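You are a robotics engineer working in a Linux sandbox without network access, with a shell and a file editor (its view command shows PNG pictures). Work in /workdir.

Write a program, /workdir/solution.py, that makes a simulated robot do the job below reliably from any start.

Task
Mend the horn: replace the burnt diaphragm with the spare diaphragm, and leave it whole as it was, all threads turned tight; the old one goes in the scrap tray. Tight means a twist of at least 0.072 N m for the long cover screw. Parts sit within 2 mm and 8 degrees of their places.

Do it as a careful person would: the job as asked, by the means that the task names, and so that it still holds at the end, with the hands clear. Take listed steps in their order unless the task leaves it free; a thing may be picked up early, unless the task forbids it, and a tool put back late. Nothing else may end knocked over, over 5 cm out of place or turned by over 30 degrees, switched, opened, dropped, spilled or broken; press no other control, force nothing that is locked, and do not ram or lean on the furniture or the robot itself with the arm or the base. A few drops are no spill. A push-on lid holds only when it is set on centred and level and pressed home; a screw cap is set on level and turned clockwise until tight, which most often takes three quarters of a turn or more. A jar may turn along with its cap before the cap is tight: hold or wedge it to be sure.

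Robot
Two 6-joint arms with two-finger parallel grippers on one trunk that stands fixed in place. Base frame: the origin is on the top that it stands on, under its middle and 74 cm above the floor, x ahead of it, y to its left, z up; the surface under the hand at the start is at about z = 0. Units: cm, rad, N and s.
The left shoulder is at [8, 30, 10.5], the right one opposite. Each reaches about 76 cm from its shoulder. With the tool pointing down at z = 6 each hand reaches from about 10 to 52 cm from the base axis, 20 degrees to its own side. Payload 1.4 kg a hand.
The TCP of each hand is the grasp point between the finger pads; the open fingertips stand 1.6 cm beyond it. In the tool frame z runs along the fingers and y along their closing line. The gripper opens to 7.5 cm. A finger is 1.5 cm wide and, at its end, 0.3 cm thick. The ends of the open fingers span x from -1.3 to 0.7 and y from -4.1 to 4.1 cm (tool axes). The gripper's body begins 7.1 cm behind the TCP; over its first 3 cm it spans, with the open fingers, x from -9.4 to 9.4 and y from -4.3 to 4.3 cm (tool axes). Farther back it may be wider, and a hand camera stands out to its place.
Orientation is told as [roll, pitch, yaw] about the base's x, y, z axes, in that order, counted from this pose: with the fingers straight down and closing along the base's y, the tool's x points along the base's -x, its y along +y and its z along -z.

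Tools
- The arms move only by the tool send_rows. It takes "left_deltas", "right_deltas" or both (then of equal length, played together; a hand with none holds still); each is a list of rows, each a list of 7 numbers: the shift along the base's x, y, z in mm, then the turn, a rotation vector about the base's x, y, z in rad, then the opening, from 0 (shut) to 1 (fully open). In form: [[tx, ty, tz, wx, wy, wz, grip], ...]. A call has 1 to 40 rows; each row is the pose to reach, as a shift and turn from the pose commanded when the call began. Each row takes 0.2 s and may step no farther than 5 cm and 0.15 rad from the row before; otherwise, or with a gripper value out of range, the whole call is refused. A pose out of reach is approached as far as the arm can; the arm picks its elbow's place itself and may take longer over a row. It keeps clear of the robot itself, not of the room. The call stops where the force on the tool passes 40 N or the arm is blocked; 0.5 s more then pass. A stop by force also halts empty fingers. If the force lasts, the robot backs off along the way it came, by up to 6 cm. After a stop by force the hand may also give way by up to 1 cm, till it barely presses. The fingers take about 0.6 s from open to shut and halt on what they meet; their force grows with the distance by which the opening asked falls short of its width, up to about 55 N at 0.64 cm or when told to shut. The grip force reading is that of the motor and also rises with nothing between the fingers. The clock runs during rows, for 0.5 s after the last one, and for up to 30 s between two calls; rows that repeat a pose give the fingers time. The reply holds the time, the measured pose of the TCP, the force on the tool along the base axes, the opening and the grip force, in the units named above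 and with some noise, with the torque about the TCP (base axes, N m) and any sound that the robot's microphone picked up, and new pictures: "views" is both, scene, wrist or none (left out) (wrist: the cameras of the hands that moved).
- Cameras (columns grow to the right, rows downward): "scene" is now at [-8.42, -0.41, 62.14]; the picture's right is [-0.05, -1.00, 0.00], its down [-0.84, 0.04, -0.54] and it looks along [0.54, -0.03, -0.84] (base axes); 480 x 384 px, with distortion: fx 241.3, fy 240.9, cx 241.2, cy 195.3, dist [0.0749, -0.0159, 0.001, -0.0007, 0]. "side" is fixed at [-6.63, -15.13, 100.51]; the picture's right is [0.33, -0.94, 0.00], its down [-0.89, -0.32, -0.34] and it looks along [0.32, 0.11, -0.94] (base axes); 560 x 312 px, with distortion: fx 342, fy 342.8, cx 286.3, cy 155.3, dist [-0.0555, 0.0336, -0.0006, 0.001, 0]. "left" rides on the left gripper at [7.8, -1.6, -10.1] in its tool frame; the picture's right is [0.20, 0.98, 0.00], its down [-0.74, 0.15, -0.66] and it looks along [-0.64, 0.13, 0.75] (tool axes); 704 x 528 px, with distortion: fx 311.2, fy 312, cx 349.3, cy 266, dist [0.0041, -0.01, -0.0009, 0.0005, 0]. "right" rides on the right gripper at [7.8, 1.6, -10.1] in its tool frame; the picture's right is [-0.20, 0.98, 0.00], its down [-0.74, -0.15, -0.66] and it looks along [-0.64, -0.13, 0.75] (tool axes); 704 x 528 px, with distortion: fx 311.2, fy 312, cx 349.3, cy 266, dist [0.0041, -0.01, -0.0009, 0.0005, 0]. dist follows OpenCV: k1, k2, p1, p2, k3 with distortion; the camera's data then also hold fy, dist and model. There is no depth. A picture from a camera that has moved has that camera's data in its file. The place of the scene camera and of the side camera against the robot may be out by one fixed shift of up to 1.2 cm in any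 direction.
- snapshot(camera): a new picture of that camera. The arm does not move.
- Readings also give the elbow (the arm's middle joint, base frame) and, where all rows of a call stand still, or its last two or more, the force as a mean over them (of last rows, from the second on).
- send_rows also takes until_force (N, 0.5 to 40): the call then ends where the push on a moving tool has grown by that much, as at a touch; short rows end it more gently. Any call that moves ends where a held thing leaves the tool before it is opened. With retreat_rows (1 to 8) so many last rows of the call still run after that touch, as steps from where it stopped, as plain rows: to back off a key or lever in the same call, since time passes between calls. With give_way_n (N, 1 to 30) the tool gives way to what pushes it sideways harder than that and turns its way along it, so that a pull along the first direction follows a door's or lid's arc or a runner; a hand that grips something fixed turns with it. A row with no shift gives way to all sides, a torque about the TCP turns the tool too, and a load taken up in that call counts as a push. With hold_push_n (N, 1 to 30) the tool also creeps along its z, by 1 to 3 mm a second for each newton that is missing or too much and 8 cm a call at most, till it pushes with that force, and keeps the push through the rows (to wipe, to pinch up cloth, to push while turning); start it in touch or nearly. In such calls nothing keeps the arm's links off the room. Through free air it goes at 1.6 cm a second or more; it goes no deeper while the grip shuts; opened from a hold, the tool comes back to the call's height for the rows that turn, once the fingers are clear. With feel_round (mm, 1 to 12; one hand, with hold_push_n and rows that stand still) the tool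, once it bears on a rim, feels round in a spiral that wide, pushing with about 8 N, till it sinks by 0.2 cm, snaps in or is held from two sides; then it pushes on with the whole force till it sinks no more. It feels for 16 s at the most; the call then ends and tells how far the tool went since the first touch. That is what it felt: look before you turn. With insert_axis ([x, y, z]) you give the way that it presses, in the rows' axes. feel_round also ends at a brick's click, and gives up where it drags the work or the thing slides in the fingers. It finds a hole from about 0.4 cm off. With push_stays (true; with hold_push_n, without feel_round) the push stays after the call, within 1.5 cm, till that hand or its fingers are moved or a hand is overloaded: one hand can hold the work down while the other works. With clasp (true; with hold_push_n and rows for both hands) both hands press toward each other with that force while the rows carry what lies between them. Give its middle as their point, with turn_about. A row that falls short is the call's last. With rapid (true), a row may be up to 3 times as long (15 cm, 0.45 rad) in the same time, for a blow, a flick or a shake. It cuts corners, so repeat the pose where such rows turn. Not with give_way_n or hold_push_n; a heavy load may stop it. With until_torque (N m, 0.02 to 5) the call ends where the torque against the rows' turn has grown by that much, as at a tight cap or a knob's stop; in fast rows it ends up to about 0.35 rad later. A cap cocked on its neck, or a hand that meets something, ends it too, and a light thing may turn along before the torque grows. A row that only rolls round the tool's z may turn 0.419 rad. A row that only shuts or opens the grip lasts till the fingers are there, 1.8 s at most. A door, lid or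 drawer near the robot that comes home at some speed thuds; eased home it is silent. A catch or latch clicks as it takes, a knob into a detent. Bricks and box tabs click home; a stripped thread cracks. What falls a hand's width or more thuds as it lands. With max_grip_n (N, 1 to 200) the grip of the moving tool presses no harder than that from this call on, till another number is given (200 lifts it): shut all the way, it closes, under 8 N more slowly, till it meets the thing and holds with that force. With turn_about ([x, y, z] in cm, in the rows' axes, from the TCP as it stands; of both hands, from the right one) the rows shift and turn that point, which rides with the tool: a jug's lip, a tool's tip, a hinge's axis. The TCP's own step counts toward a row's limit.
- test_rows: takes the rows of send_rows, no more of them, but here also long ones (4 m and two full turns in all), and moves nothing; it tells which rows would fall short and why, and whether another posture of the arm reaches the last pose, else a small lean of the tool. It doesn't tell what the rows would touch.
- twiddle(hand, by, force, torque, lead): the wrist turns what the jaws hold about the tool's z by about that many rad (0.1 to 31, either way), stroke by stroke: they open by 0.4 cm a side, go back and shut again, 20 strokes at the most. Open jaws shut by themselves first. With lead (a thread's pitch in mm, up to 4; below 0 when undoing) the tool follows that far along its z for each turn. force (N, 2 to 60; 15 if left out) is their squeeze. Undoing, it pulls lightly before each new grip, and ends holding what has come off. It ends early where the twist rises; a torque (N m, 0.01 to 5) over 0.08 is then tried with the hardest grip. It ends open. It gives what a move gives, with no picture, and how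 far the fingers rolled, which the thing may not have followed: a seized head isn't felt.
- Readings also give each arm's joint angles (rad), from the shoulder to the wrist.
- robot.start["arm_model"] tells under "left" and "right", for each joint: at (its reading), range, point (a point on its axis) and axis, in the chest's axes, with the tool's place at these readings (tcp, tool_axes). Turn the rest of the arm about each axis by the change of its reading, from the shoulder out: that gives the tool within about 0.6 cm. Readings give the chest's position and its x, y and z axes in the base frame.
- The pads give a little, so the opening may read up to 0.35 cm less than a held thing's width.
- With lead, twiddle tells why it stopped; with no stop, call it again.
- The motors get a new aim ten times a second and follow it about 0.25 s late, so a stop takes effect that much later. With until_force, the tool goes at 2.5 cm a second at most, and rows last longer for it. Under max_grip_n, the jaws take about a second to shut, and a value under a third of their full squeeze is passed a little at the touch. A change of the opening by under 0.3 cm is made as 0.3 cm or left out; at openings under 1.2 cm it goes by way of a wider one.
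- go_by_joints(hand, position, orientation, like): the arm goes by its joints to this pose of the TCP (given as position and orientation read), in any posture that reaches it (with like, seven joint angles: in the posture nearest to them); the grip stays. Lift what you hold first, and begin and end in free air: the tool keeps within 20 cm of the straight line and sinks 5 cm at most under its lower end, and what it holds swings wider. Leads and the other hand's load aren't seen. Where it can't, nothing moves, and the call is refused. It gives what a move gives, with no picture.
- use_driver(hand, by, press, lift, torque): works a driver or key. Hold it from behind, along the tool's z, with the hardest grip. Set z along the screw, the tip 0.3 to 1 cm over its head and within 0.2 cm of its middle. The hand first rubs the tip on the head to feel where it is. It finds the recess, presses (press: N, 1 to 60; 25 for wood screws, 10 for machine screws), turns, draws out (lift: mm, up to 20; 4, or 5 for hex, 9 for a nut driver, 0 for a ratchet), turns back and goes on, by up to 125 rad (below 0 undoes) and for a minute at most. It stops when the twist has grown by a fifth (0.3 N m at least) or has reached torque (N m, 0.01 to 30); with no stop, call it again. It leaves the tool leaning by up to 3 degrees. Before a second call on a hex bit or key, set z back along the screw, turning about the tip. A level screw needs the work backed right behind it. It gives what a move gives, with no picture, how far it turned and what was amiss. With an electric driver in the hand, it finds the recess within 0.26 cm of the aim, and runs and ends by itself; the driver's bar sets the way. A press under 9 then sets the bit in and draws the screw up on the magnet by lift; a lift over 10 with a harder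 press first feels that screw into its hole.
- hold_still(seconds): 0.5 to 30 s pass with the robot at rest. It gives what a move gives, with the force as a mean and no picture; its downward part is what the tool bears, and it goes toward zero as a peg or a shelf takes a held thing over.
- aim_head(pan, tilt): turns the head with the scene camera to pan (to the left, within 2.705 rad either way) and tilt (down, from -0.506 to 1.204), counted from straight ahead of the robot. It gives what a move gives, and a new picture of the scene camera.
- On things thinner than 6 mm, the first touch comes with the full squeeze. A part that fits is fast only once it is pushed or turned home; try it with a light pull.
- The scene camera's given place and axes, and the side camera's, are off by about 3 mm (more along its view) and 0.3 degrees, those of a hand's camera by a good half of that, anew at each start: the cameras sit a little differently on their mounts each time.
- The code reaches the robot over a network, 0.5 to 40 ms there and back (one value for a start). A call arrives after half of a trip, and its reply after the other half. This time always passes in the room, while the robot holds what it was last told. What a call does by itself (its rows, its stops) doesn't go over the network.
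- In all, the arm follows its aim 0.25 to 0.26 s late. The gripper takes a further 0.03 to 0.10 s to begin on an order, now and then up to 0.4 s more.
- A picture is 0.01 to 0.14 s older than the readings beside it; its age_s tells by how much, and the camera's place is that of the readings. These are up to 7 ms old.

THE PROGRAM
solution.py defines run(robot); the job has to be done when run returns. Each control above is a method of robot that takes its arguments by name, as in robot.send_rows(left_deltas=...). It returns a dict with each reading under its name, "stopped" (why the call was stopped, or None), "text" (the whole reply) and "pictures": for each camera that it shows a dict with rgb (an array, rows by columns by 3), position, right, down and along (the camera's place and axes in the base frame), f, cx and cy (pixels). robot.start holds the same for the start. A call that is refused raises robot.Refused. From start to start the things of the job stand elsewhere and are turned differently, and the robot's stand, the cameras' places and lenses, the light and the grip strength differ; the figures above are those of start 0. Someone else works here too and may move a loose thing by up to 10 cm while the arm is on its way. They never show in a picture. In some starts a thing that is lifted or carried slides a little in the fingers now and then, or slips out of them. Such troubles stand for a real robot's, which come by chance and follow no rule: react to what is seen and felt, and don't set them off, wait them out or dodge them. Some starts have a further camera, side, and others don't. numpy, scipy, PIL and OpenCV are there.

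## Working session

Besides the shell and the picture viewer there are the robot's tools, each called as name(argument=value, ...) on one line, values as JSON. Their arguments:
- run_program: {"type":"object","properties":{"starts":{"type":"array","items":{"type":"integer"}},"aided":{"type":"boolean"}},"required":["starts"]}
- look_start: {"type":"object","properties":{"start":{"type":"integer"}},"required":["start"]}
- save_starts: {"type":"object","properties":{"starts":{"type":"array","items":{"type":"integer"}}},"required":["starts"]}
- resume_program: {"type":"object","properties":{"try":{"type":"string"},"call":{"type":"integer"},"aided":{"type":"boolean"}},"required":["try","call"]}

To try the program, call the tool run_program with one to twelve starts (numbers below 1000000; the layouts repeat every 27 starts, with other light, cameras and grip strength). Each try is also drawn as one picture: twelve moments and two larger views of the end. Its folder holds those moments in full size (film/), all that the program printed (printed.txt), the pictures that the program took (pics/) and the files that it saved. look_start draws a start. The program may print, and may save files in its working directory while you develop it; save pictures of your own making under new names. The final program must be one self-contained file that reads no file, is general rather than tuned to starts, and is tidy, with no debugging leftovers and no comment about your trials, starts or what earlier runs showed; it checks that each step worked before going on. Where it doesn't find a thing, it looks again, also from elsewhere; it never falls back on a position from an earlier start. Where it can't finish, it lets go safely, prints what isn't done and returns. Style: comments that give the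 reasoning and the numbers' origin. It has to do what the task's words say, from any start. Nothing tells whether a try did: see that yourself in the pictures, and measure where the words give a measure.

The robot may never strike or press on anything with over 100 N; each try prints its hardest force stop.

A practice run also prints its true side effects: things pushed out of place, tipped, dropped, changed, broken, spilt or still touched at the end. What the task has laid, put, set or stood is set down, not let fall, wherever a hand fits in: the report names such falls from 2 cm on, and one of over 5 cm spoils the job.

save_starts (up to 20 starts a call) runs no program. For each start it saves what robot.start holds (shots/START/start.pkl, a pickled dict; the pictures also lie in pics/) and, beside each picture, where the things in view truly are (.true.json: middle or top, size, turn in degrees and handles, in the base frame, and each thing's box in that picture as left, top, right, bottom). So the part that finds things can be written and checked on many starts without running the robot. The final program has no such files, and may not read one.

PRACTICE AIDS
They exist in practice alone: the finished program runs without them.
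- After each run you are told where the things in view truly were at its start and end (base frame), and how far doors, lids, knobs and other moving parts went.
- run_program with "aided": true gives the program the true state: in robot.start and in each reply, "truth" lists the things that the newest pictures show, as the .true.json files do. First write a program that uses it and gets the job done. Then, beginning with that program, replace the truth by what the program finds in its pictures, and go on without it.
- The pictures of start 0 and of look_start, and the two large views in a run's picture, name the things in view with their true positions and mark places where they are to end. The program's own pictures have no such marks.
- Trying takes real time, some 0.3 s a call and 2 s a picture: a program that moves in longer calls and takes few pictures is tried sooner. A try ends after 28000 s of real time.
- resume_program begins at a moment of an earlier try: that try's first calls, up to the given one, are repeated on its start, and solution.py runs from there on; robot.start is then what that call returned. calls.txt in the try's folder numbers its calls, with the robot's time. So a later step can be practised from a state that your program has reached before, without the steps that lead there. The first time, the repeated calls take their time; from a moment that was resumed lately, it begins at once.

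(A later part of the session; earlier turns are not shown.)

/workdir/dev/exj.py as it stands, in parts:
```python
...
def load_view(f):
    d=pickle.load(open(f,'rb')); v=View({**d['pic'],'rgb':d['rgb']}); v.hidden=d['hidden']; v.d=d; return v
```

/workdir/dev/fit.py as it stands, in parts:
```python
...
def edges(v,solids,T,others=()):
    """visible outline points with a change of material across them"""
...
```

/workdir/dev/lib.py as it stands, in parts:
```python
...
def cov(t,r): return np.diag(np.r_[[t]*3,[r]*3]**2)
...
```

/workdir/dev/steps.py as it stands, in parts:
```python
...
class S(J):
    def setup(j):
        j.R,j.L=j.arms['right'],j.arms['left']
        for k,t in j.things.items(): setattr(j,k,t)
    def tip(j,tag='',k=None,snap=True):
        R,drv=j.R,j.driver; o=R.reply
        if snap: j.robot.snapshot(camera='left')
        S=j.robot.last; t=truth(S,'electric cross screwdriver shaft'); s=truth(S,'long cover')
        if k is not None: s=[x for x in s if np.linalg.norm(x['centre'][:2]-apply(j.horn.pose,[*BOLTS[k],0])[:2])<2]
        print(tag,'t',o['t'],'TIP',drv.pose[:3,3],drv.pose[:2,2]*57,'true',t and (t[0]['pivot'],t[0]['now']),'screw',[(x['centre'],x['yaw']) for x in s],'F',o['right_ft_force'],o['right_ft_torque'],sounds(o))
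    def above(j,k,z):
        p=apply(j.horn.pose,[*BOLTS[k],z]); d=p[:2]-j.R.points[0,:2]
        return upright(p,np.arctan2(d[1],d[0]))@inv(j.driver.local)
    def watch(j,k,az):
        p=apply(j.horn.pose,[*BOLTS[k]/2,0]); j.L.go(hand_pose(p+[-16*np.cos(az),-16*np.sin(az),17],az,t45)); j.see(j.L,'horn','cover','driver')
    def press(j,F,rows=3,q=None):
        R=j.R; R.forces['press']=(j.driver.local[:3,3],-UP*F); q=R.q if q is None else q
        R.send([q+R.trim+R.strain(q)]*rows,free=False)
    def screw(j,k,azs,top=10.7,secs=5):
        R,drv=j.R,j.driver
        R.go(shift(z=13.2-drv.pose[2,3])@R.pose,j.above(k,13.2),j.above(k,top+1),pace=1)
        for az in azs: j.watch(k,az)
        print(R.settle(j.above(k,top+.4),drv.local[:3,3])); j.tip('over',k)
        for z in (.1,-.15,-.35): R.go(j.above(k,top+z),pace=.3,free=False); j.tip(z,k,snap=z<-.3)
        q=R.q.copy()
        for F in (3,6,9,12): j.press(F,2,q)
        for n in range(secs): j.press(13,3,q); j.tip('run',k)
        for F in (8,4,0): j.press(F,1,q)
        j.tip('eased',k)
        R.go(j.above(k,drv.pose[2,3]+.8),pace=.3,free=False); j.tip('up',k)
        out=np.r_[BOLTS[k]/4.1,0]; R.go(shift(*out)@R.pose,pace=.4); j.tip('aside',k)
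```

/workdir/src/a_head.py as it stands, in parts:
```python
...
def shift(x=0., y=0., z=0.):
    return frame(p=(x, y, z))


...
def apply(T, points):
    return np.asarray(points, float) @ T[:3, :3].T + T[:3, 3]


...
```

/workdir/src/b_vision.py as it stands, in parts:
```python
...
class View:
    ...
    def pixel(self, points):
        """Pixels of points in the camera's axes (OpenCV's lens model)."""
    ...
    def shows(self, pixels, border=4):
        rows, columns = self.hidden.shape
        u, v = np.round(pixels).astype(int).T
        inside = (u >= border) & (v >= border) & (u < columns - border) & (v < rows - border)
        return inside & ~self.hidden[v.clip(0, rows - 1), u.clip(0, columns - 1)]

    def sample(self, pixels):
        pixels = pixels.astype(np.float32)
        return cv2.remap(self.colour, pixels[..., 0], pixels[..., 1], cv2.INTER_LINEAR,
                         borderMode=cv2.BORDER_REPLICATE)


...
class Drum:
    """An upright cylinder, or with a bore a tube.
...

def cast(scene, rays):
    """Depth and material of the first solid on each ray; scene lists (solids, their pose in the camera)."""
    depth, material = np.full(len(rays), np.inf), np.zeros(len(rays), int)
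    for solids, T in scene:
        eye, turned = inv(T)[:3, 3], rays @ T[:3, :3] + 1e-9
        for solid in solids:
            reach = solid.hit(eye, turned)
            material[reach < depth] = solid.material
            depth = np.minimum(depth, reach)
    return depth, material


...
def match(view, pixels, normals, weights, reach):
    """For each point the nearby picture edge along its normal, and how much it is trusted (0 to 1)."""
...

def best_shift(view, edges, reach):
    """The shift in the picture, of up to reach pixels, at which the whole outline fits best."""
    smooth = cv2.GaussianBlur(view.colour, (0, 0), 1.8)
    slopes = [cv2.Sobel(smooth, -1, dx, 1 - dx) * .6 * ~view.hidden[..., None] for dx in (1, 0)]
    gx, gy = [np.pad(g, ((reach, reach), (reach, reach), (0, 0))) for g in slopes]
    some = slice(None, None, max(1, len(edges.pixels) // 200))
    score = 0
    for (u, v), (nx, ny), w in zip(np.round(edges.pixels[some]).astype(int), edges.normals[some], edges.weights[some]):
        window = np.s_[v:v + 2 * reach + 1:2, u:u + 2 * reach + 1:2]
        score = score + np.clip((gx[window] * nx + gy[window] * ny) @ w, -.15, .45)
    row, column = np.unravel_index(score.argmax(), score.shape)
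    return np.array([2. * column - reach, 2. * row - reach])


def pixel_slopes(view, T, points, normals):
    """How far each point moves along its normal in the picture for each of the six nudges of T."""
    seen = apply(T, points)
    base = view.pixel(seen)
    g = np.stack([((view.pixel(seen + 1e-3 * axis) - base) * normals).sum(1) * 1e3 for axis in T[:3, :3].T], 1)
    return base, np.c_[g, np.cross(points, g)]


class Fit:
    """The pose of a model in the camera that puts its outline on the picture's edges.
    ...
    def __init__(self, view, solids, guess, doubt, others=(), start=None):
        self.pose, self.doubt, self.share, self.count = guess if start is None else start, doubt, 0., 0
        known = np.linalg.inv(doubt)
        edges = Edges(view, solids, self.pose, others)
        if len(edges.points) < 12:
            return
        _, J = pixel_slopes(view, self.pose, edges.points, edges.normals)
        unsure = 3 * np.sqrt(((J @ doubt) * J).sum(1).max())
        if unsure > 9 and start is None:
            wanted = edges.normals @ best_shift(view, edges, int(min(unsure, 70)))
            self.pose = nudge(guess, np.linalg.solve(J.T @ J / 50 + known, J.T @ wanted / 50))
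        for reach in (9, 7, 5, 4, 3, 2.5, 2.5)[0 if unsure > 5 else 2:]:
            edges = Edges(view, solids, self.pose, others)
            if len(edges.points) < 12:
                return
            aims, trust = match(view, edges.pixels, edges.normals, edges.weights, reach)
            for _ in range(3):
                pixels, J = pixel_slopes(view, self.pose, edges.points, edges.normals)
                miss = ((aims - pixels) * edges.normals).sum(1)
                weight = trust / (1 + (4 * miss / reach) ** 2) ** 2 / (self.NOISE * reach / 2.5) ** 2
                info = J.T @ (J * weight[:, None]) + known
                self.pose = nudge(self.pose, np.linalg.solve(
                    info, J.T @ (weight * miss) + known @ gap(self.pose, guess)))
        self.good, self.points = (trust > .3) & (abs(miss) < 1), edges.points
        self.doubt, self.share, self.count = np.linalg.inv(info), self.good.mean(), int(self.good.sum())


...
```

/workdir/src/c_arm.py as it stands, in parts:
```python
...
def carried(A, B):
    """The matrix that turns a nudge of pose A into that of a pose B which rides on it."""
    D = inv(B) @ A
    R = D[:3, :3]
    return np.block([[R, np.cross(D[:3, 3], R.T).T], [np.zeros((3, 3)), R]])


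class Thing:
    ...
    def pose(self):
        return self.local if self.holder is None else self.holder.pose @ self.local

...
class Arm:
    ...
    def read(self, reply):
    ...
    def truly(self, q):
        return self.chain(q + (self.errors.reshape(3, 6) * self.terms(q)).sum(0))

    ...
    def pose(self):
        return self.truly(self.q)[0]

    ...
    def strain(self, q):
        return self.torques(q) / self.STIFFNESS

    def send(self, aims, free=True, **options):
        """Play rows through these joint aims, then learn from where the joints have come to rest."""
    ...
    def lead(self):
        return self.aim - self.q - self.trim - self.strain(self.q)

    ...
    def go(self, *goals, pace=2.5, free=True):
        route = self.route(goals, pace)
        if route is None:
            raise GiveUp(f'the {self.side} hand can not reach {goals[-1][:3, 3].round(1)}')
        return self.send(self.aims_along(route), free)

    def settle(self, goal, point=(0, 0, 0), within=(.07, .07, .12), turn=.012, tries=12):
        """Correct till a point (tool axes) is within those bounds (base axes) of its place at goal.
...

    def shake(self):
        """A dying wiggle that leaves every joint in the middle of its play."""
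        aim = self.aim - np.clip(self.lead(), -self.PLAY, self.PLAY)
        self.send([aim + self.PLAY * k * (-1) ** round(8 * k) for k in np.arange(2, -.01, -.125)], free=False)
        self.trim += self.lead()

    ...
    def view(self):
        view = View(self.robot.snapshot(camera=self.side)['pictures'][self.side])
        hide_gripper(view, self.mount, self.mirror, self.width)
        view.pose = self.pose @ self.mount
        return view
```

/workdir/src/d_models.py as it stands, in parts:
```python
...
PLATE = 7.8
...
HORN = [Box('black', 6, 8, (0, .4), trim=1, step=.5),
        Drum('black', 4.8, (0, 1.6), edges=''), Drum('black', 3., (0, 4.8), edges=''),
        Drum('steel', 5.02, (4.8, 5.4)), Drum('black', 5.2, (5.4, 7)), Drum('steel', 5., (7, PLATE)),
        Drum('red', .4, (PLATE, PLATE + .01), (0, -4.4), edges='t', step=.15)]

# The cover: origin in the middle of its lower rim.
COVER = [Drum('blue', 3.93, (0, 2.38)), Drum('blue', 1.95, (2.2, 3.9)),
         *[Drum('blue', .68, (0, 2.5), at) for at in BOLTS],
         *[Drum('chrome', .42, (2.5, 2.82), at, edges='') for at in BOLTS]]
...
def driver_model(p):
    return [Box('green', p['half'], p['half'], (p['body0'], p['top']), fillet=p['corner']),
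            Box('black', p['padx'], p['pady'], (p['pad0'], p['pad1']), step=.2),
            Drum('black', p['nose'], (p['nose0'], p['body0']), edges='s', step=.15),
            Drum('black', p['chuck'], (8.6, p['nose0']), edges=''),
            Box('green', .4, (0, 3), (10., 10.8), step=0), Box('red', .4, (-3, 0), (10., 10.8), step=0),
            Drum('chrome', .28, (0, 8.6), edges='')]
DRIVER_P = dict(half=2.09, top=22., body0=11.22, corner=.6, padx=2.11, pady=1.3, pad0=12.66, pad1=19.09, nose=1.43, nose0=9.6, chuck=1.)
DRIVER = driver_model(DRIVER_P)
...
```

View /workdir/v/a.png

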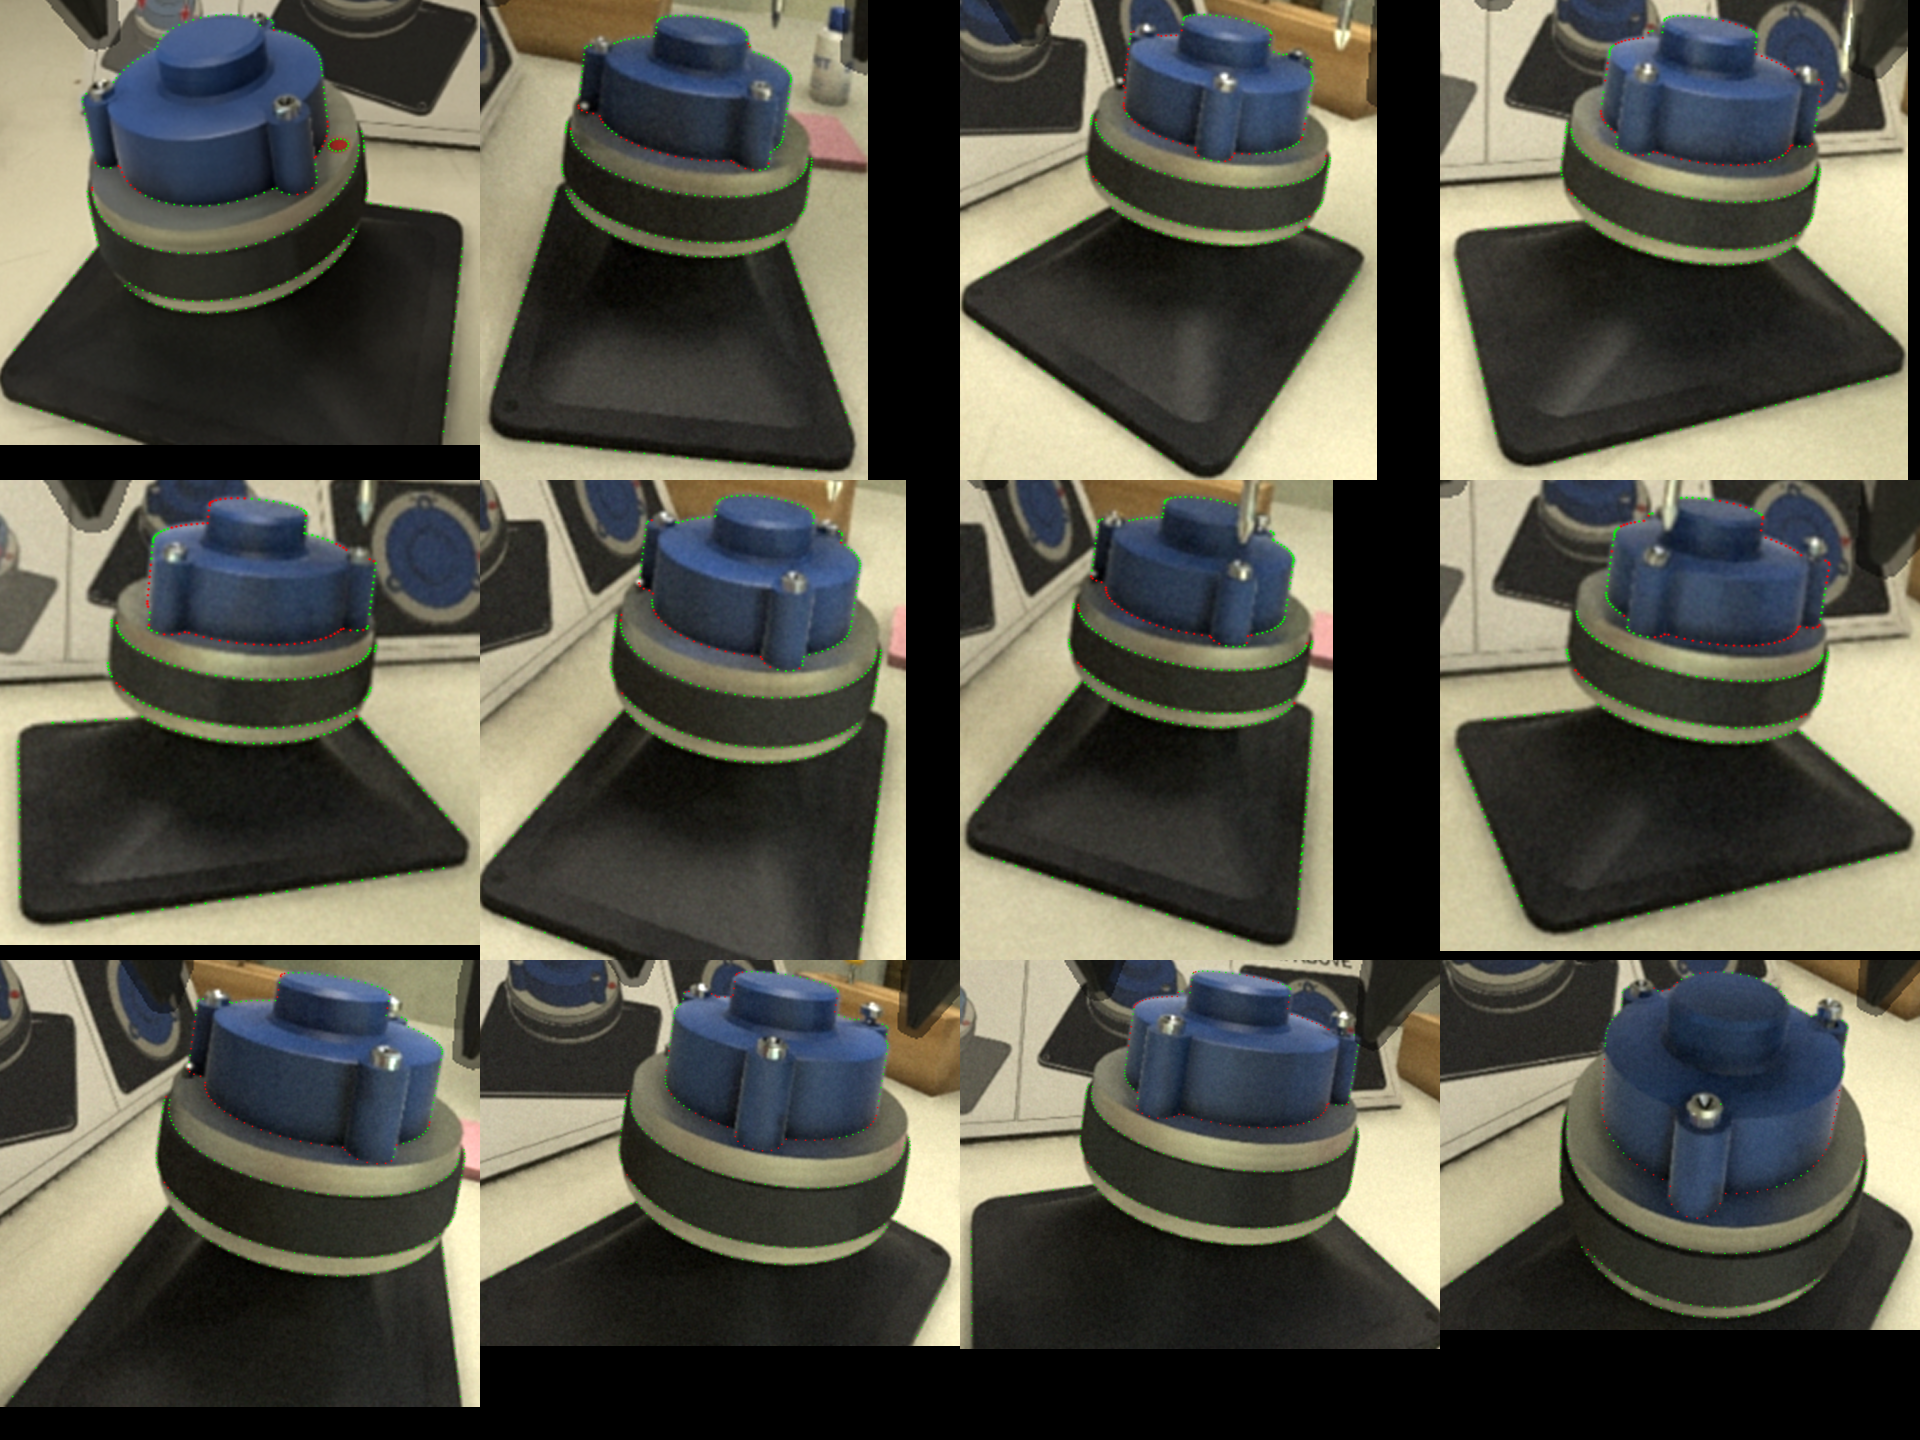

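```bash
cd /workdir && cat > dev/t12.py <<'EOF'
from exj import *
fs=['011_start0/view%02d'%k for k in (9,10,11)]+['012_start0/view%02d'%k for k in (0,1,3)]+['015_start0/view%02d'%k for k in (0,1)]
V=[load_view('/workdir/runs/%s.pkl'%f) for f in fs]
ims=[]
for v in V:
    T=v.d['poses']['driver']; z=np.linspace(9.5,-.6,102); P=apply(T,np.c_[0*z,0*z,z]); px=v.pixel(P); al=px[-1]-px[0]; n=np.array([-al[1],al[0]])/np.linalg.norm(al)
    s=np.linspace(-1,1,41); at=px[:,None]+(s[None,:]*v.focal[0]/np.linalg.norm(P,axis=1)[:,None]*np.linalg.norm(P,axis=1)[:,None]/P[:,2:])[...,None]*n
    im=cv2.remap(v.rgb,at[...,0].astype(np.float32),at[...,1].astype(np.float32),cv2.INTER_CUBIC)
    im=cv2.resize(np.clip(im[...,::-1]*1.2,0,255).astype(np.uint8),None,fx=5,fy=10,interpolation=cv2.INTER_CUBIC)
    for x in (-.3,0,.3): im[::6,int((x*20+20.5)*5)]=(0,0,255)
    tt=[t for t in v.d['truth'] if 'shaft' in t['name']][0]; tp=apply(inv(v.d['cam']),np.array(tt['pivot'])+[-.05,.01,0]); o=(v.pixel(tp)-v.pixel(T[:3,3]))@n/v.focal[0]*tp[2]
    cv2.circle(im,(int((o*20+20.5)*5),955),4,(0,255,0),-1)
    ims.append(im)
cv2.imwrite('/workdir/v/a.png',np.hstack(ims))
EOF
cd dev && python3 t12.py
```

```text
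(no output)
```

View /workdir/v/a.png

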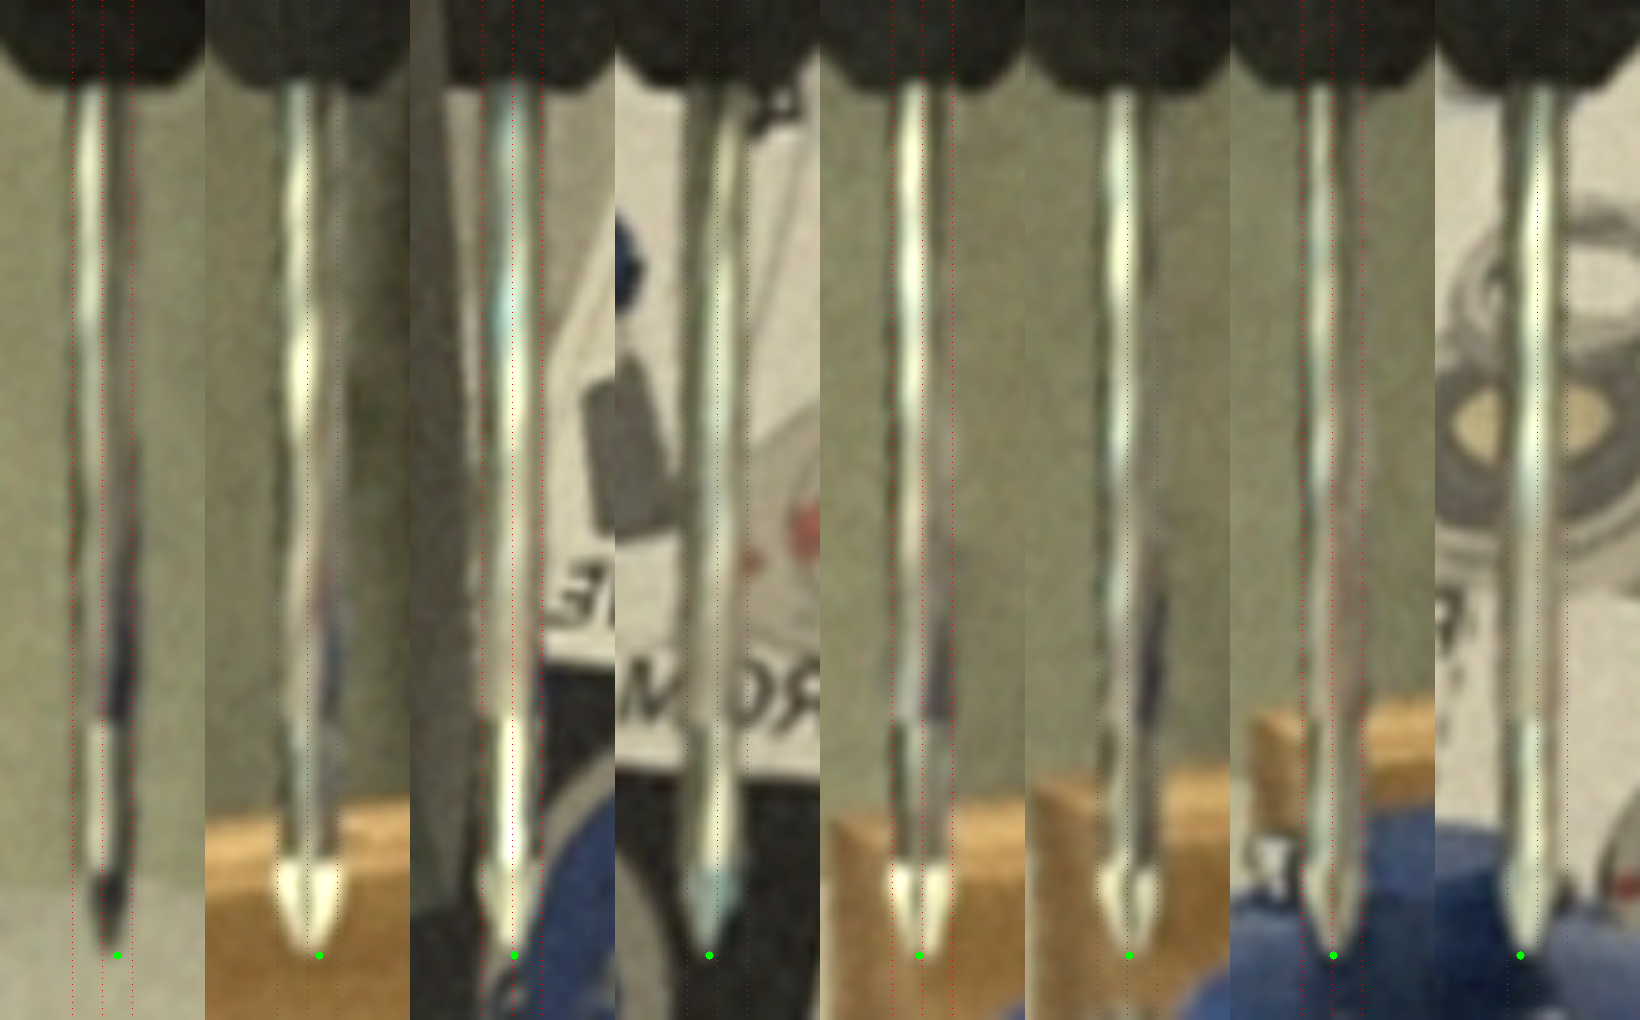

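```bash
cd /workdir && python3 - <<'EOF'
s=open('src/b_vision.py').read()
s=s.replace('''def cast(scene, rays):''','''class Rod(Drum):
    """A thin shiny drum. It mirrors the room, so it is found by its width and not by its colour."""

    def __init__(self, radius, z):
        super().__init__('chrome', radius, z, edges='')


def cast(scene, rays):''')
s=s.replace('''def best_shift(view''','''def match_rod(view, rod, T, others, reach):
    """Points on a rod's axis, their normals and places in the picture, and how much these are trusted."""
    points = np.outer(np.arange(*rod.z, .2)[1:], UP)
    seen = apply(T, points)
    pixels = view.pixel(seen)
    along = (pixels[-1] - pixels[0]) / np.linalg.norm(pixels[-1] - pixels[0])
    normal = np.array([-along[1], along[0]])
    half = np.linalg.norm(view.pixel(seen + rod.radius * np.cross(T[:3, 2], seen) /
                                     np.linalg.norm(np.cross(T[:3, 2], seen), axis=1, keepdims=True)) - pixels, axis=1)
    offsets = np.arange(-reach, reach + .01, .25)

    def colours(side, out):
        at = pixels[:, None] + (offsets + side * (half[:, None] + out))[..., None] * normal
        return sum(view.sample(at + k * along) for k in (-1, 1)) / 2

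    def change(a, b):
        size = np.linalg.norm((a - b) * [1, 1.5, 2], axis=2)
        return size / (size + 12)

    # Its outline is where the colour changes on both sides at once, and stays the same farther out.
    score = sum(change(colours(side, -1), colours(side, 1)) - change(colours(side, 1), colours(side, 3))
                for side in (1, -1))
    free = view.shows(pixels - 5 * normal) & view.shows(pixels + 5 * normal)
    free &= cast(others, seen / seen[:, 2:])[0] > seen[:, 2]
    score = cv2.blur(score * free[:, None], (1, 9))
    trust = np.clip(score.max(1) / .5, 0, 1) * free
    return points, np.tile(normal, (len(points), 1)), pixels + offsets[score.argmax(1), None] * normal, trust


def best_shift(view''')
s=s.replace('''            aims, trust = match(view, edges.pixels, edges.normals, edges.weights, reach)
            for _ in range(3):
                pixels, J = pixel_slopes(view, self.pose, edges.points, edges.normals)
                miss = ((aims - pixels) * edges.normals).sum(1)
''','''            found = [(edges.points, edges.normals, *match(view, edges.pixels, edges.normals, edges.weights, reach))]
            found += [match_rod(view, solid, self.pose, others, reach) for solid in solids if isinstance(solid, Rod)]
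            points, normals, aims, trust = (np.concatenate(part) for part in zip(*found))
            for _ in range(3):
                pixels, J = pixel_slopes(view, self.pose, points, normals)
                miss = ((aims - pixels) * normals).sum(1)
''')
s=s.replace('''        self.good, self.points = (trust > .3) & (abs(miss) < 1), edges.points
        self.doubt, self.share, self.count = np.linalg.inv(info), self.good.mean(), int(self.good.sum())''','''        self.good, self.points = (trust > .3) & (abs(miss) < 1), points
        self.doubt, self.count = np.linalg.inv(info), int(self.good.sum())
        self.share = self.good[:len(edges.points)].mean()''')
open('src/b_vision.py','w').write(s)
s=open('src/d_models.py').read()
s=s.replace("Drum('chrome', .28, (0, 8.6), edges='')]","Rod(.3, (2.3, 8.6)), Rod(.27, (.5, 2.3))]")
s=s.replace("Drum('red', .4, (PLATE, PLATE + .01), (0, -4.4)","Drum('red', .36, (PLATE, PLATE + .01), (0, -4.46)")
s=s.replace("Drum('steel', 5.02, (4.8, 5.4))","Drum('steel', 5., (4.8, 5.4))")
s=s.replace("[Drum('blue', 3.93, (0, 2.38)), Drum('blue', 1.95, (2.2, 3.9)),","[Drum('blue', 3.91, (0, 2.41)), Drum('blue', 1.9, (2.2, 3.95)),").replace("Drum('blue', .68,","Drum('blue', .7,")
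open('src/d_models.py','w').write(s)
EOF
cat > dev/t12.py <<'EOF'
from exj import *
fs=['011_start0/view%02d'%k for k in (9,10,11)]+['012_start0/view%02d'%k for k in (0,1,3)]+['015_start0/view%02d'%k for k in (0,1)]
V=[load_view('/workdir/runs/%s.pkl'%f) for f in fs]
ims=[]
for v in V:
    P0=v.d['poses']; Fh=Fit(v,HORN,P0['horn'],cov(.1,.005),[(COVER,P0['cover'])])
    F=Fit(v,DRIVER,P0['driver'],cov(.2,.015),[(COVER,P0['cover'])]); T=F.pose
    z=np.linspace(9.5,-.6,102); P=apply(T,np.c_[0*z,0*z,z]); px=v.pixel(P); al=px[-1]-px[0]; n=np.array([-al[1],al[0]])/np.linalg.norm(al)
    s=np.linspace(-1,1,41); at=px[:,None]+(s[None,:]*v.focal[0]/P[:,2:])[...,None]*n
    im=cv2.remap(v.rgb,at[...,0].astype(np.float32),at[...,1].astype(np.float32),cv2.INTER_CUBIC)
    im=cv2.resize(np.clip(im[...,::-1]*1.2,0,255).astype(np.uint8),None,fx=5,fy=10,interpolation=cv2.INTER_CUBIC)
    for x in (-.3,0,.3): im[::6,int((x*20+20.5)*5)]=(0,0,255)
    for rod in DRIVER[-2:]:
        pts,nr,aim,tr=match_rod(v,rod,T,[(COVER,P0['cover'])],4); Q=apply(T,pts); o=(aim-v.pixel(Q))@n/v.focal[0]*Q[:,2]
        for p,x,t in zip(pts,o,tr): cv2.circle(im,(int((x*20+20.5)*5),int((9.5-p[2])*100+5)),3,(255,0,int(255*(1-t))),-1)
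    tt=[t for t in v.d['truth'] if 'shaft' in t['name']][0]; tp=apply(Fh.pose,np.array(tt['pivot'])-[37.81,-10,0]); o=(v.pixel(tp)-v.pixel(T[:3,3]))@n/v.focal[0]*tp[2]
    print(round(o,3),F.share,gap(P0['driver'],T)*[10,10,10,57,57,57])
    cv2.circle(im,(int((o*20+20.5)*5),955),4,(0,255,0),-1)
    ims.append(im)
cv2.imwrite('/workdir/v/a.png',cv2.resize(np.hstack(ims),None,fx=.8,fy=.8,interpolation=cv2.INTER_AREA))
EOF
cd dev && python3 t12.py
```

```text
-0.06 0.881578947368421 [ 0.93 -1.53 -0.06 -0.24 -0.79  0.34]
-0.069 0.7872340425531915 [ 1.43 -0.31 -0.49 -0.12 -0.59  0.16]
0.039 1.0 [-0.17  0.09  0.51 -0.    0.11  0.03]
0.055 0.8873239436619719 [-0.57 -1.49  0.1  -0.07  0.6   0.02]
-0.195 0.8852459016393442 [ 1.22 -1.28  0.12  0.14 -0.85 -0.33]
0.246 0.967741935483871 [-2.13  0.94  0.17  0.16  0.93 -0.09]
-0.167 0.8870967741935484 [ 1.17 -1.3  -0.08 -0.03 -0.82  0.05]
-0.014 1.0 [-0.71 -1.59  0.2   0.24  0.65  0.33]
```

View /workdir/v/a.png

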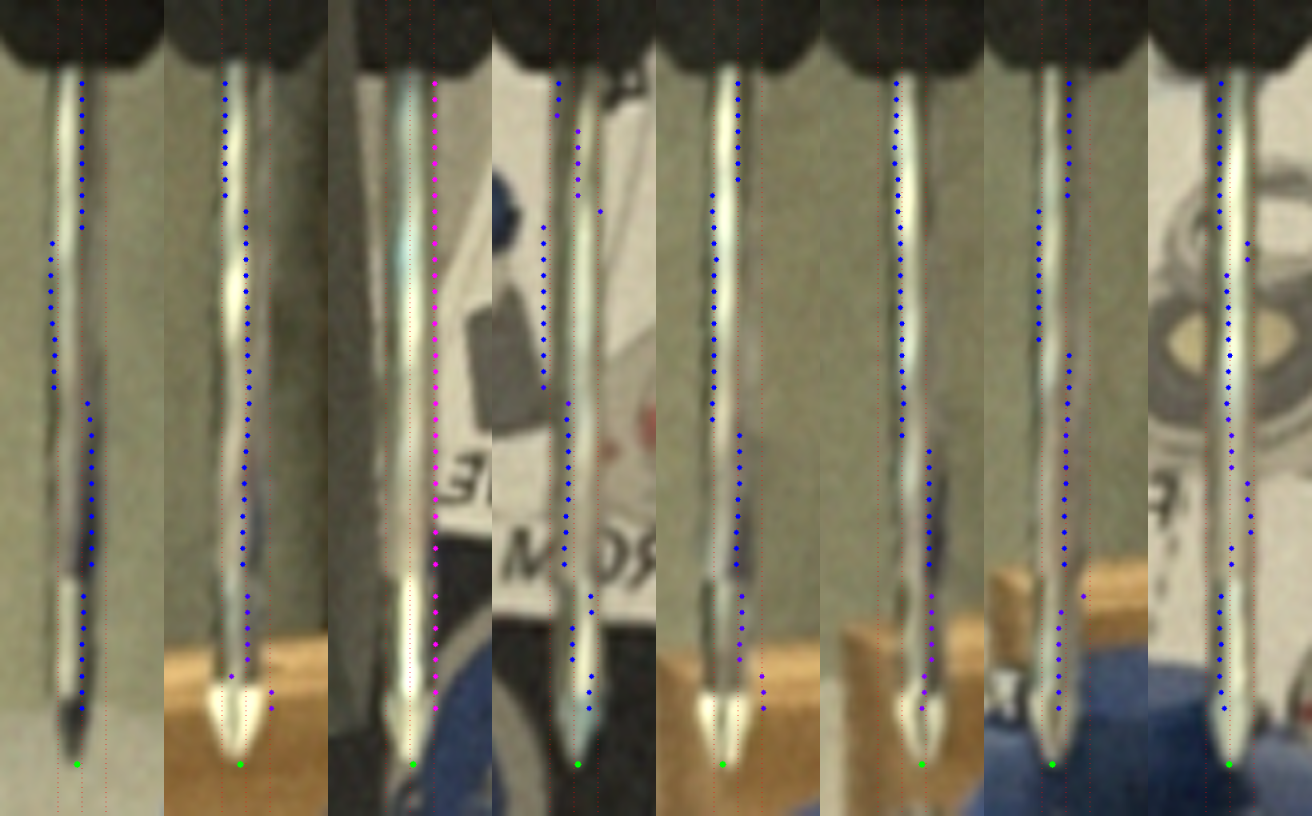

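```bash
cd /workdir && python3 - <<'EOF'
s=open('src/b_vision.py').read()
a=s.index('    offsets = np.arange(-reach, reach + .01, .25)'); b=s.index('def best_shift')
s=s[:a]+'''    offsets, across = np.arange(-reach, reach + .01, .25), np.arange(-reach - 12, reach + 12, .5)
    at = pixels[:, None] + across[:, None] * normal
    change = sum(view.sample(at + k * along + .5 * normal) - view.sample(at + k * along - .5 * normal)
                 for k in (-2, 0, 2)) / 3
    # The rod is a band in which the colour keeps changing, with calm on both sides.
    busy = 1 - np.exp(-((change * [1, 1.5, 2]) ** 2).sum(2) / SAT ** 2)
    beyond = abs(across - offsets[:, None]) - half[:, None, None] - OUT
    score = (busy[:, None] * -np.sin(np.pi * np.clip(beyond / WID, -1, 1))).sum(2)
    free = view.shows(pixels - 5 * normal) & view.shows(pixels + 5 * normal)
    free &= cast(others, seen / seen[:, 2:])[0] > seen[:, 2]
    score = cv2.blur(score * free[:, None], (1, 11))
    trust = np.clip(score.max(1) / 3, 0, 1) * free
    return points, np.tile(normal, (len(points), 1)), pixels + offsets[score.argmax(1), None] * normal, trust
SAT,OUT,WID=4,1.5,4

'''+s[b:]
open('src/b_vision.py','w').write(s)
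EOF
cd dev && python3 t12.py
```

```text
0.065 0.881578947368421 [-0.02 -0.74  0.09  0.02 -0.35  0.3 ]
0.043 0.9574468085106383 [ 0.24 -0.59 -0.12  0.18 -0.14  0.15]
0.039 1.0 [-0.17  0.09  0.51 -0.    0.11  0.03]
-0.039 0.8888888888888888 [ 0.29 -1.07  0.29  0.23  0.32  0.02]
0.006 0.9166666666666666 [-0.45 -0.04  0.18  0.07  0.07 -0.21]
0.037 0.967741935483871 [-0.38 -0.31  0.16  0.15  0.06 -0.02]
-0.028 0.8852459016393442 [-0.1  -0.71  0.18  0.21 -0.37 -0.26]
-0.071 1.0 [-0.2  -1.31  0.26  0.32  0.41  0.2 ]
```

View /workdir/v/a.png

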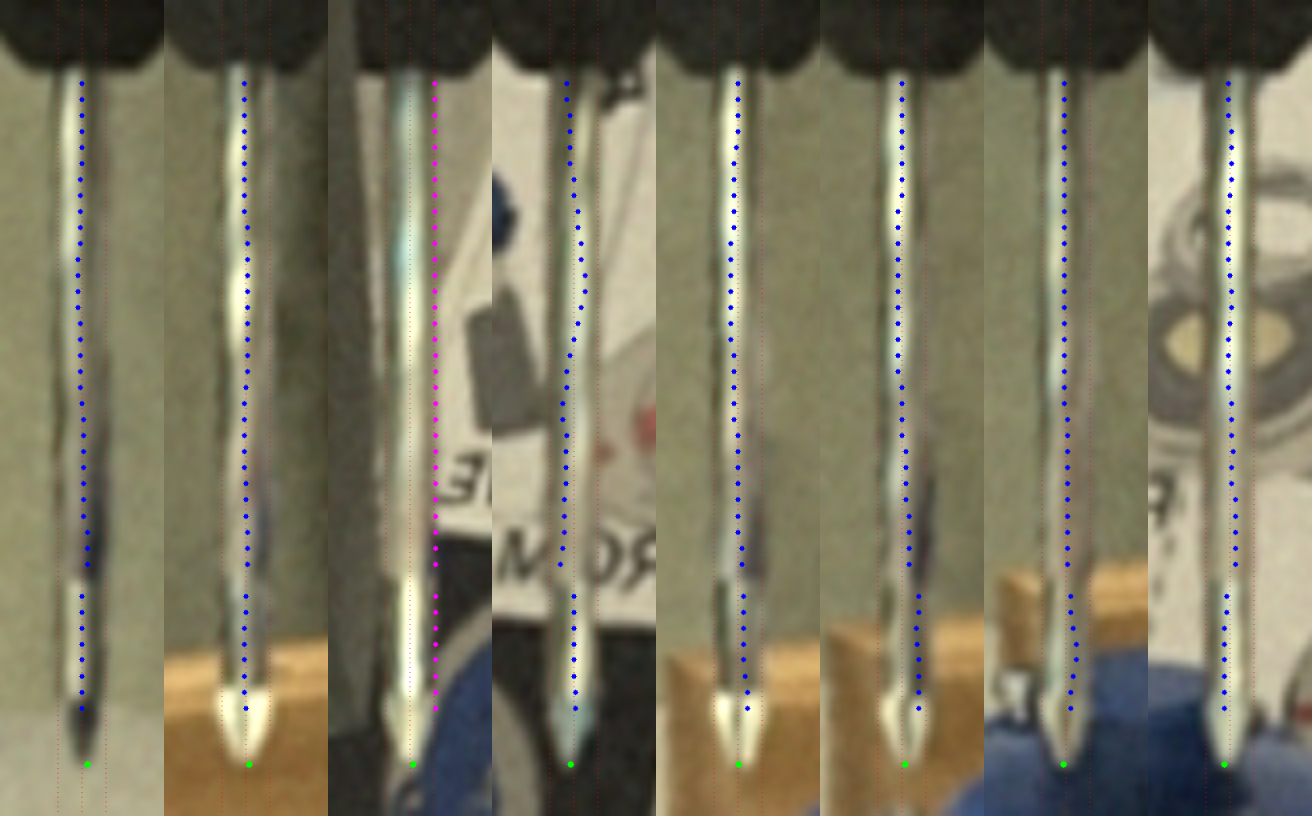

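```bash
cd /workdir && python3 - <<'EOF'
s=open('src/c_arm.py').read()
s=s.replace('''    def shake(self):''','''    def dip(self, rise, point=(0, 0, 0), free=False):
        """Raise or lower a point (tool axes) by the shoulder alone.

        The shoulder is level with the work, so this is a plumb move, and as the other joints
        stay stuck it has none of their sideways scatter.
        """
        T, J = self.truly(self.q)
        slope = T[2, :3] @ (carried(T, T @ shift(*point)) @ J)[:3, 1]
        turn = rise / slope
        rows = np.linspace(0, turn, int(abs(rise) / .25) + 2)[1:] + np.sign(turn) * self.PLAY[1] - self.lead()[1]
        return self.send([self.aim + np.eye(6)[1] * row for row in rows], free)

    def shake(self):''')
open('src/c_arm.py','w').write(s)
s=open('dev/steps.py').read()
s=s.replace("for k,t in j.things.items(): setattr(j,k,t)","for k,t in j.things.items(): setattr(j,k,t); t.solids=globals().get(k.upper(),t.solids)")
a=s.index('    def screw(')
s=s[:a]+'''    def off(j,k): return (j.driver.pose[:3,3]-apply(j.horn.pose,[*BOLTS[k],0]))
    def screw(j,k,azs,top=10.7,secs=5,bias=(0,0),F1=14):
        R,drv=j.R,j.driver; tip=drv.local[:3,3]
        R.go(shift(z=13.2-drv.pose[2,3])@R.pose,j.above(k,13.2),j.above(k,top+.7),pace=1)
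        for az in azs: j.watch(k,az)
        print(R.settle(shift(*bias)@j.above(k,top+.6),drv.local[:3,3],within=(.05,.05,.3),turn=.025)); j.tip('over',k)
        R.dip(top-.35-drv.pose[2,3],tip); j.tip('dip',k); print('off',j.off(k))
        q=R.q.copy(); p0=drv.pose[:3,3]
        for F in (3,6,8,10,12)+(F1,)*secs:
            j.press(F,2,q); j.tip(F,k); d=drv.pose[:3,3]-p0
            if np.linalg.norm(d[:2])>.55 or d[2]<-.8: print('SLIP'); break
        aims=[]
        for F in (8,4,0): R.forces['press']=(tip,-UP*F); aims.append(q+R.trim+R.strain(q))
        R.send(aims,free=False); j.tip('eased',k)
        R.dip(11.8-drv.pose[2,3],tip); j.tip('up',k)
        out=np.r_[BOLTS[k]/4.1,0]; R.go(shift(*out)@R.pose,pace=.4); j.tip('aside',k)
'''
open('dev/steps.py','w').write(s)
EOF
```

```text
(no output)
```

resume_program(try="runs/014_start0", call=93, aided=true)

```text
start 0: the program ran to its end; ended at 151 s after 87 calls; force stops 0; side effects: hn drivers power is still touched; picture: runs/016_start0/film.png
truly, at the start (base frame, cm): spare diaphragm middle [18.2, -11.6, 0.8], turned 173.0 degrees; blue driver cover middle [38.2, -10.0, 9.8], turned -90.0 degrees; scrap top [38.8, 18.0, 0.4], turned -90.0 degrees; way bar (green end pushed in: it drives in; red: o middle [43.6, -42.7, 10.8], slid to -0.5 (shut -0.5, open 0.5); electric cross screwdriver middle [43.6, -43.1, 15.9], turned -13.0 degrees; electric cross screwdriver shaft middle [43.5, -43.2, 5.5], turned to 0.1 degrees (shut 0.0, open 360.0); scrap tray middle [38.8, 18.0, 1.5], turned -90.0 degrees; pink packing pad middle [28.3, -28.0, 0.4], turned -90.0 degrees; tool block middle [47.6, -44.2, 3.5], turned -13.0 degrees; cross screwdriver middle [51.6, -45.1, 10.1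], turned -13.0 degrees; spirit bottle middle [23.3, -38.0, 4.1], turned -91.0 degrees; speaker horn middle [37.8, -10.0, 4.2], turned -90.0 degrees; leaflet middle [58.5, -14.1, 13.3], turned -89.0 degrees; screw block middle [26.8, 6.0, 1.3], turned -90.0 degrees
truly, at the end (base frame, cm): spare diaphragm middle [18.2, -11.6, 0.8], turned 173.0 degrees; blue driver cover middle [38.2, -10.0, 9.8], turned -90.0 degrees; long cover screw middle [41.9, -10.0, 9.4], turned -9.0 degrees; long cover screw middle [35.8, -6.5, 9.4], turned 53.0 degrees; long cover screw middle [35.8, -13.6, 9.4], turned -75.0 degrees; scrap top [38.8, 18.0, 0.4], turned -90.0 degrees; electric cross screwdriver middle [28.9, -33.9, 29.8], turned 0.0 degrees; way bar (green end pushed in: it drives in; red: o middle [28.9, -33.3, 24.7], slid to -0.5 (shut -0.5, open 0.5); electric cross screwdriver shaft middle [28.9, -33.8, 19.4], turned to 12652.0 degrees (shut 0.0, open 360.0); speaker horn middle [37.8, -10.0, 4.2], turned -90.0 degrees; screw block middle [26.8, 6.0, 1.3], turned -90.0 degrees; leaflet middle [58.5, -14.1, 13.3], turned -89.0 degrees; pink packing pad middle [28.3, -28.0, 0.4], turned -90.0 degrees; spirit bottle middle [23.3, -38.0, 4.1], turned -91.0 degrees; scrap tray middle [38.8, 18.0, 1.5], turned -90.0 degrees; cross screwdriver middle [51.5, -45.1, 10.1], turned -13.0 degrees
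truly, parts that move: way bar (green end pushed in: it drives in; red: o slides from -5 (shut) to 5 (open) mm: -5 at the start, -5 to -5 on the way, -5 at the end; electric cross screwdriver shaft turns from 0 (shut) to 360 (open) degrees: 0.1 at the start, 0.1 to 12652 on the way, 12652 at the end
9.79 10.69] [0.46 0.2 ] true ([42.0, -10.0, 10.8], 12652.0) screw [([41.9, -10.0, 9.4], -9.0)] F [-0.9, -0.9, -4.8] [0.04, -0.07, -0.01] []
up t 140.2 TIP [41.82 -9.77 11.96] [-1.17 -0.63] true ([41.9, -9.9, 12.0], 12652.0) screw [([41.9, -10.0, 9.4], -9.0)] F [3.2, 1.3, -0.5] [0.0, -0.02, 0.01] []
aside t 141.3 TIP [42.81 -9.64 12.05] [-1.45 -0.88] true ([42.8, -9.6, 12.2], 12652.0) screw [([41.9, -10.0, 9.4], -9.0)] F [-4.9, -2.0, -9.3] [0.08, -0.06, -0.05] []
saved s5.pkl t 144.7 calls 79
 see 4 left horn share 0.98 n 179 step [-0.05 -3.07  1.61 -0.23 -0.24 -0.19] sd [1.28 1.04 1.05 0.19 0.22 0.23]
 see 4 left cover share 0.54 n 63 step [ 0.06  0.01  0.28 -0.07 -0.04  0.02] sd [0.31 0.39 0.34 0.19 0.18 0.27]
 see 5 left horn share 0.97 n 162 step [ 0.17  0.43 -0.28 -0.02 -0.    0.09] sd [1.21 1.15 1.34 0.23 0.23 0.25]
 see 5 left cover share 0.55 n 64 step [-0.18  0.01 -0.02  0.02 -0.04  0.02] sd [0.32 0.36 0.33 0.19 0.17 0.27]
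 see 6 left horn share 0.99 n 174 step [ 0.06  1.05 -0.32  0.21  0.05  0.15] sd [1.02 0.94 0.6  0.2  0.19 0.26]
 see 6 left cover share 0.39 n 45 step [-0.03  0.   -0.11 -0.02  0.01  0.01] sd [0.33 0.32 0.3  0.18 0.17 0.27]
 see 7 left horn share 0.98 n 138 step [ 1.55  0.37  0.5  -0.18  0.06  0.12] sd [1.39 1.41 1.69 0.27 0.26 0.26]
 see 7 left cover share 0.38 n 41 step [ 0.22  0.23 -0.11 -0.03  0.04  0.09] sd [0.32 0.36 0.39 0.19 0.17 0.27]
   T {'name': 'blue driver cover', 'centre': [38.2, -10.0, 9.8], 'yaw': -90.0, 'tilt': 0, 'foot_top_z': [7.8, 11.8]}
   T {'name': 'long cover screw', 'centre': [41.9, -10.0, 9.4], 'yaw': -9.0, 'tilt': 0, 'foot_top_z': [7.7, 11.1]}
   T {'name': 'long cover screw', 'centre': [35.8, -6.5, 9.4], 'yaw': 53.0, 'tilt': 0, 'foot_top_z': [7.7, 11.1]}
   T {'name': 'long cover screw', 'centre': [35.8, -13.6, 9.4], 'yaw': -75.0, 'tilt': 0, 'foot_top_z': [7.7, 11.1]}
   T {'name': 'electric cross screwdriver', 'centre': [28.9, -33.9, 29.8], 'yaw': 0.0, 'tilt': 0, 'foot_top_z': [23.1, 36.5]}
   T {'name': 'electric cross screwdriver shaft', 'centre': [28.9, -33.8, 19.4], 'axis': [0.0, 0.0, 1.0], 'pivot': [28.8, -33.8, 14.5], 'now': 12652.0}
   T {'name': 'speaker horn', 'centre': [37.8, -10.0, 4.2], 'yaw': -90.0, 'tilt': 0, 'foot_top_z': [0.0, 8.3]}
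   T {'name': 'screw block', 'centre': [26.8, 6.0, 1.3], 'yaw': -90.0, 'tilt': 0, 'foot_top_z': [0.0, 2.6]}
   T {'name': 'cross screwdriver', 'centre': [51.5, -45.1, 10.1], 'yaw': -13.0, 'tilt': 1, 'foot_top_z': [0.6, 19.6]}
saved s6.pkl t 151.3 calls 87
```

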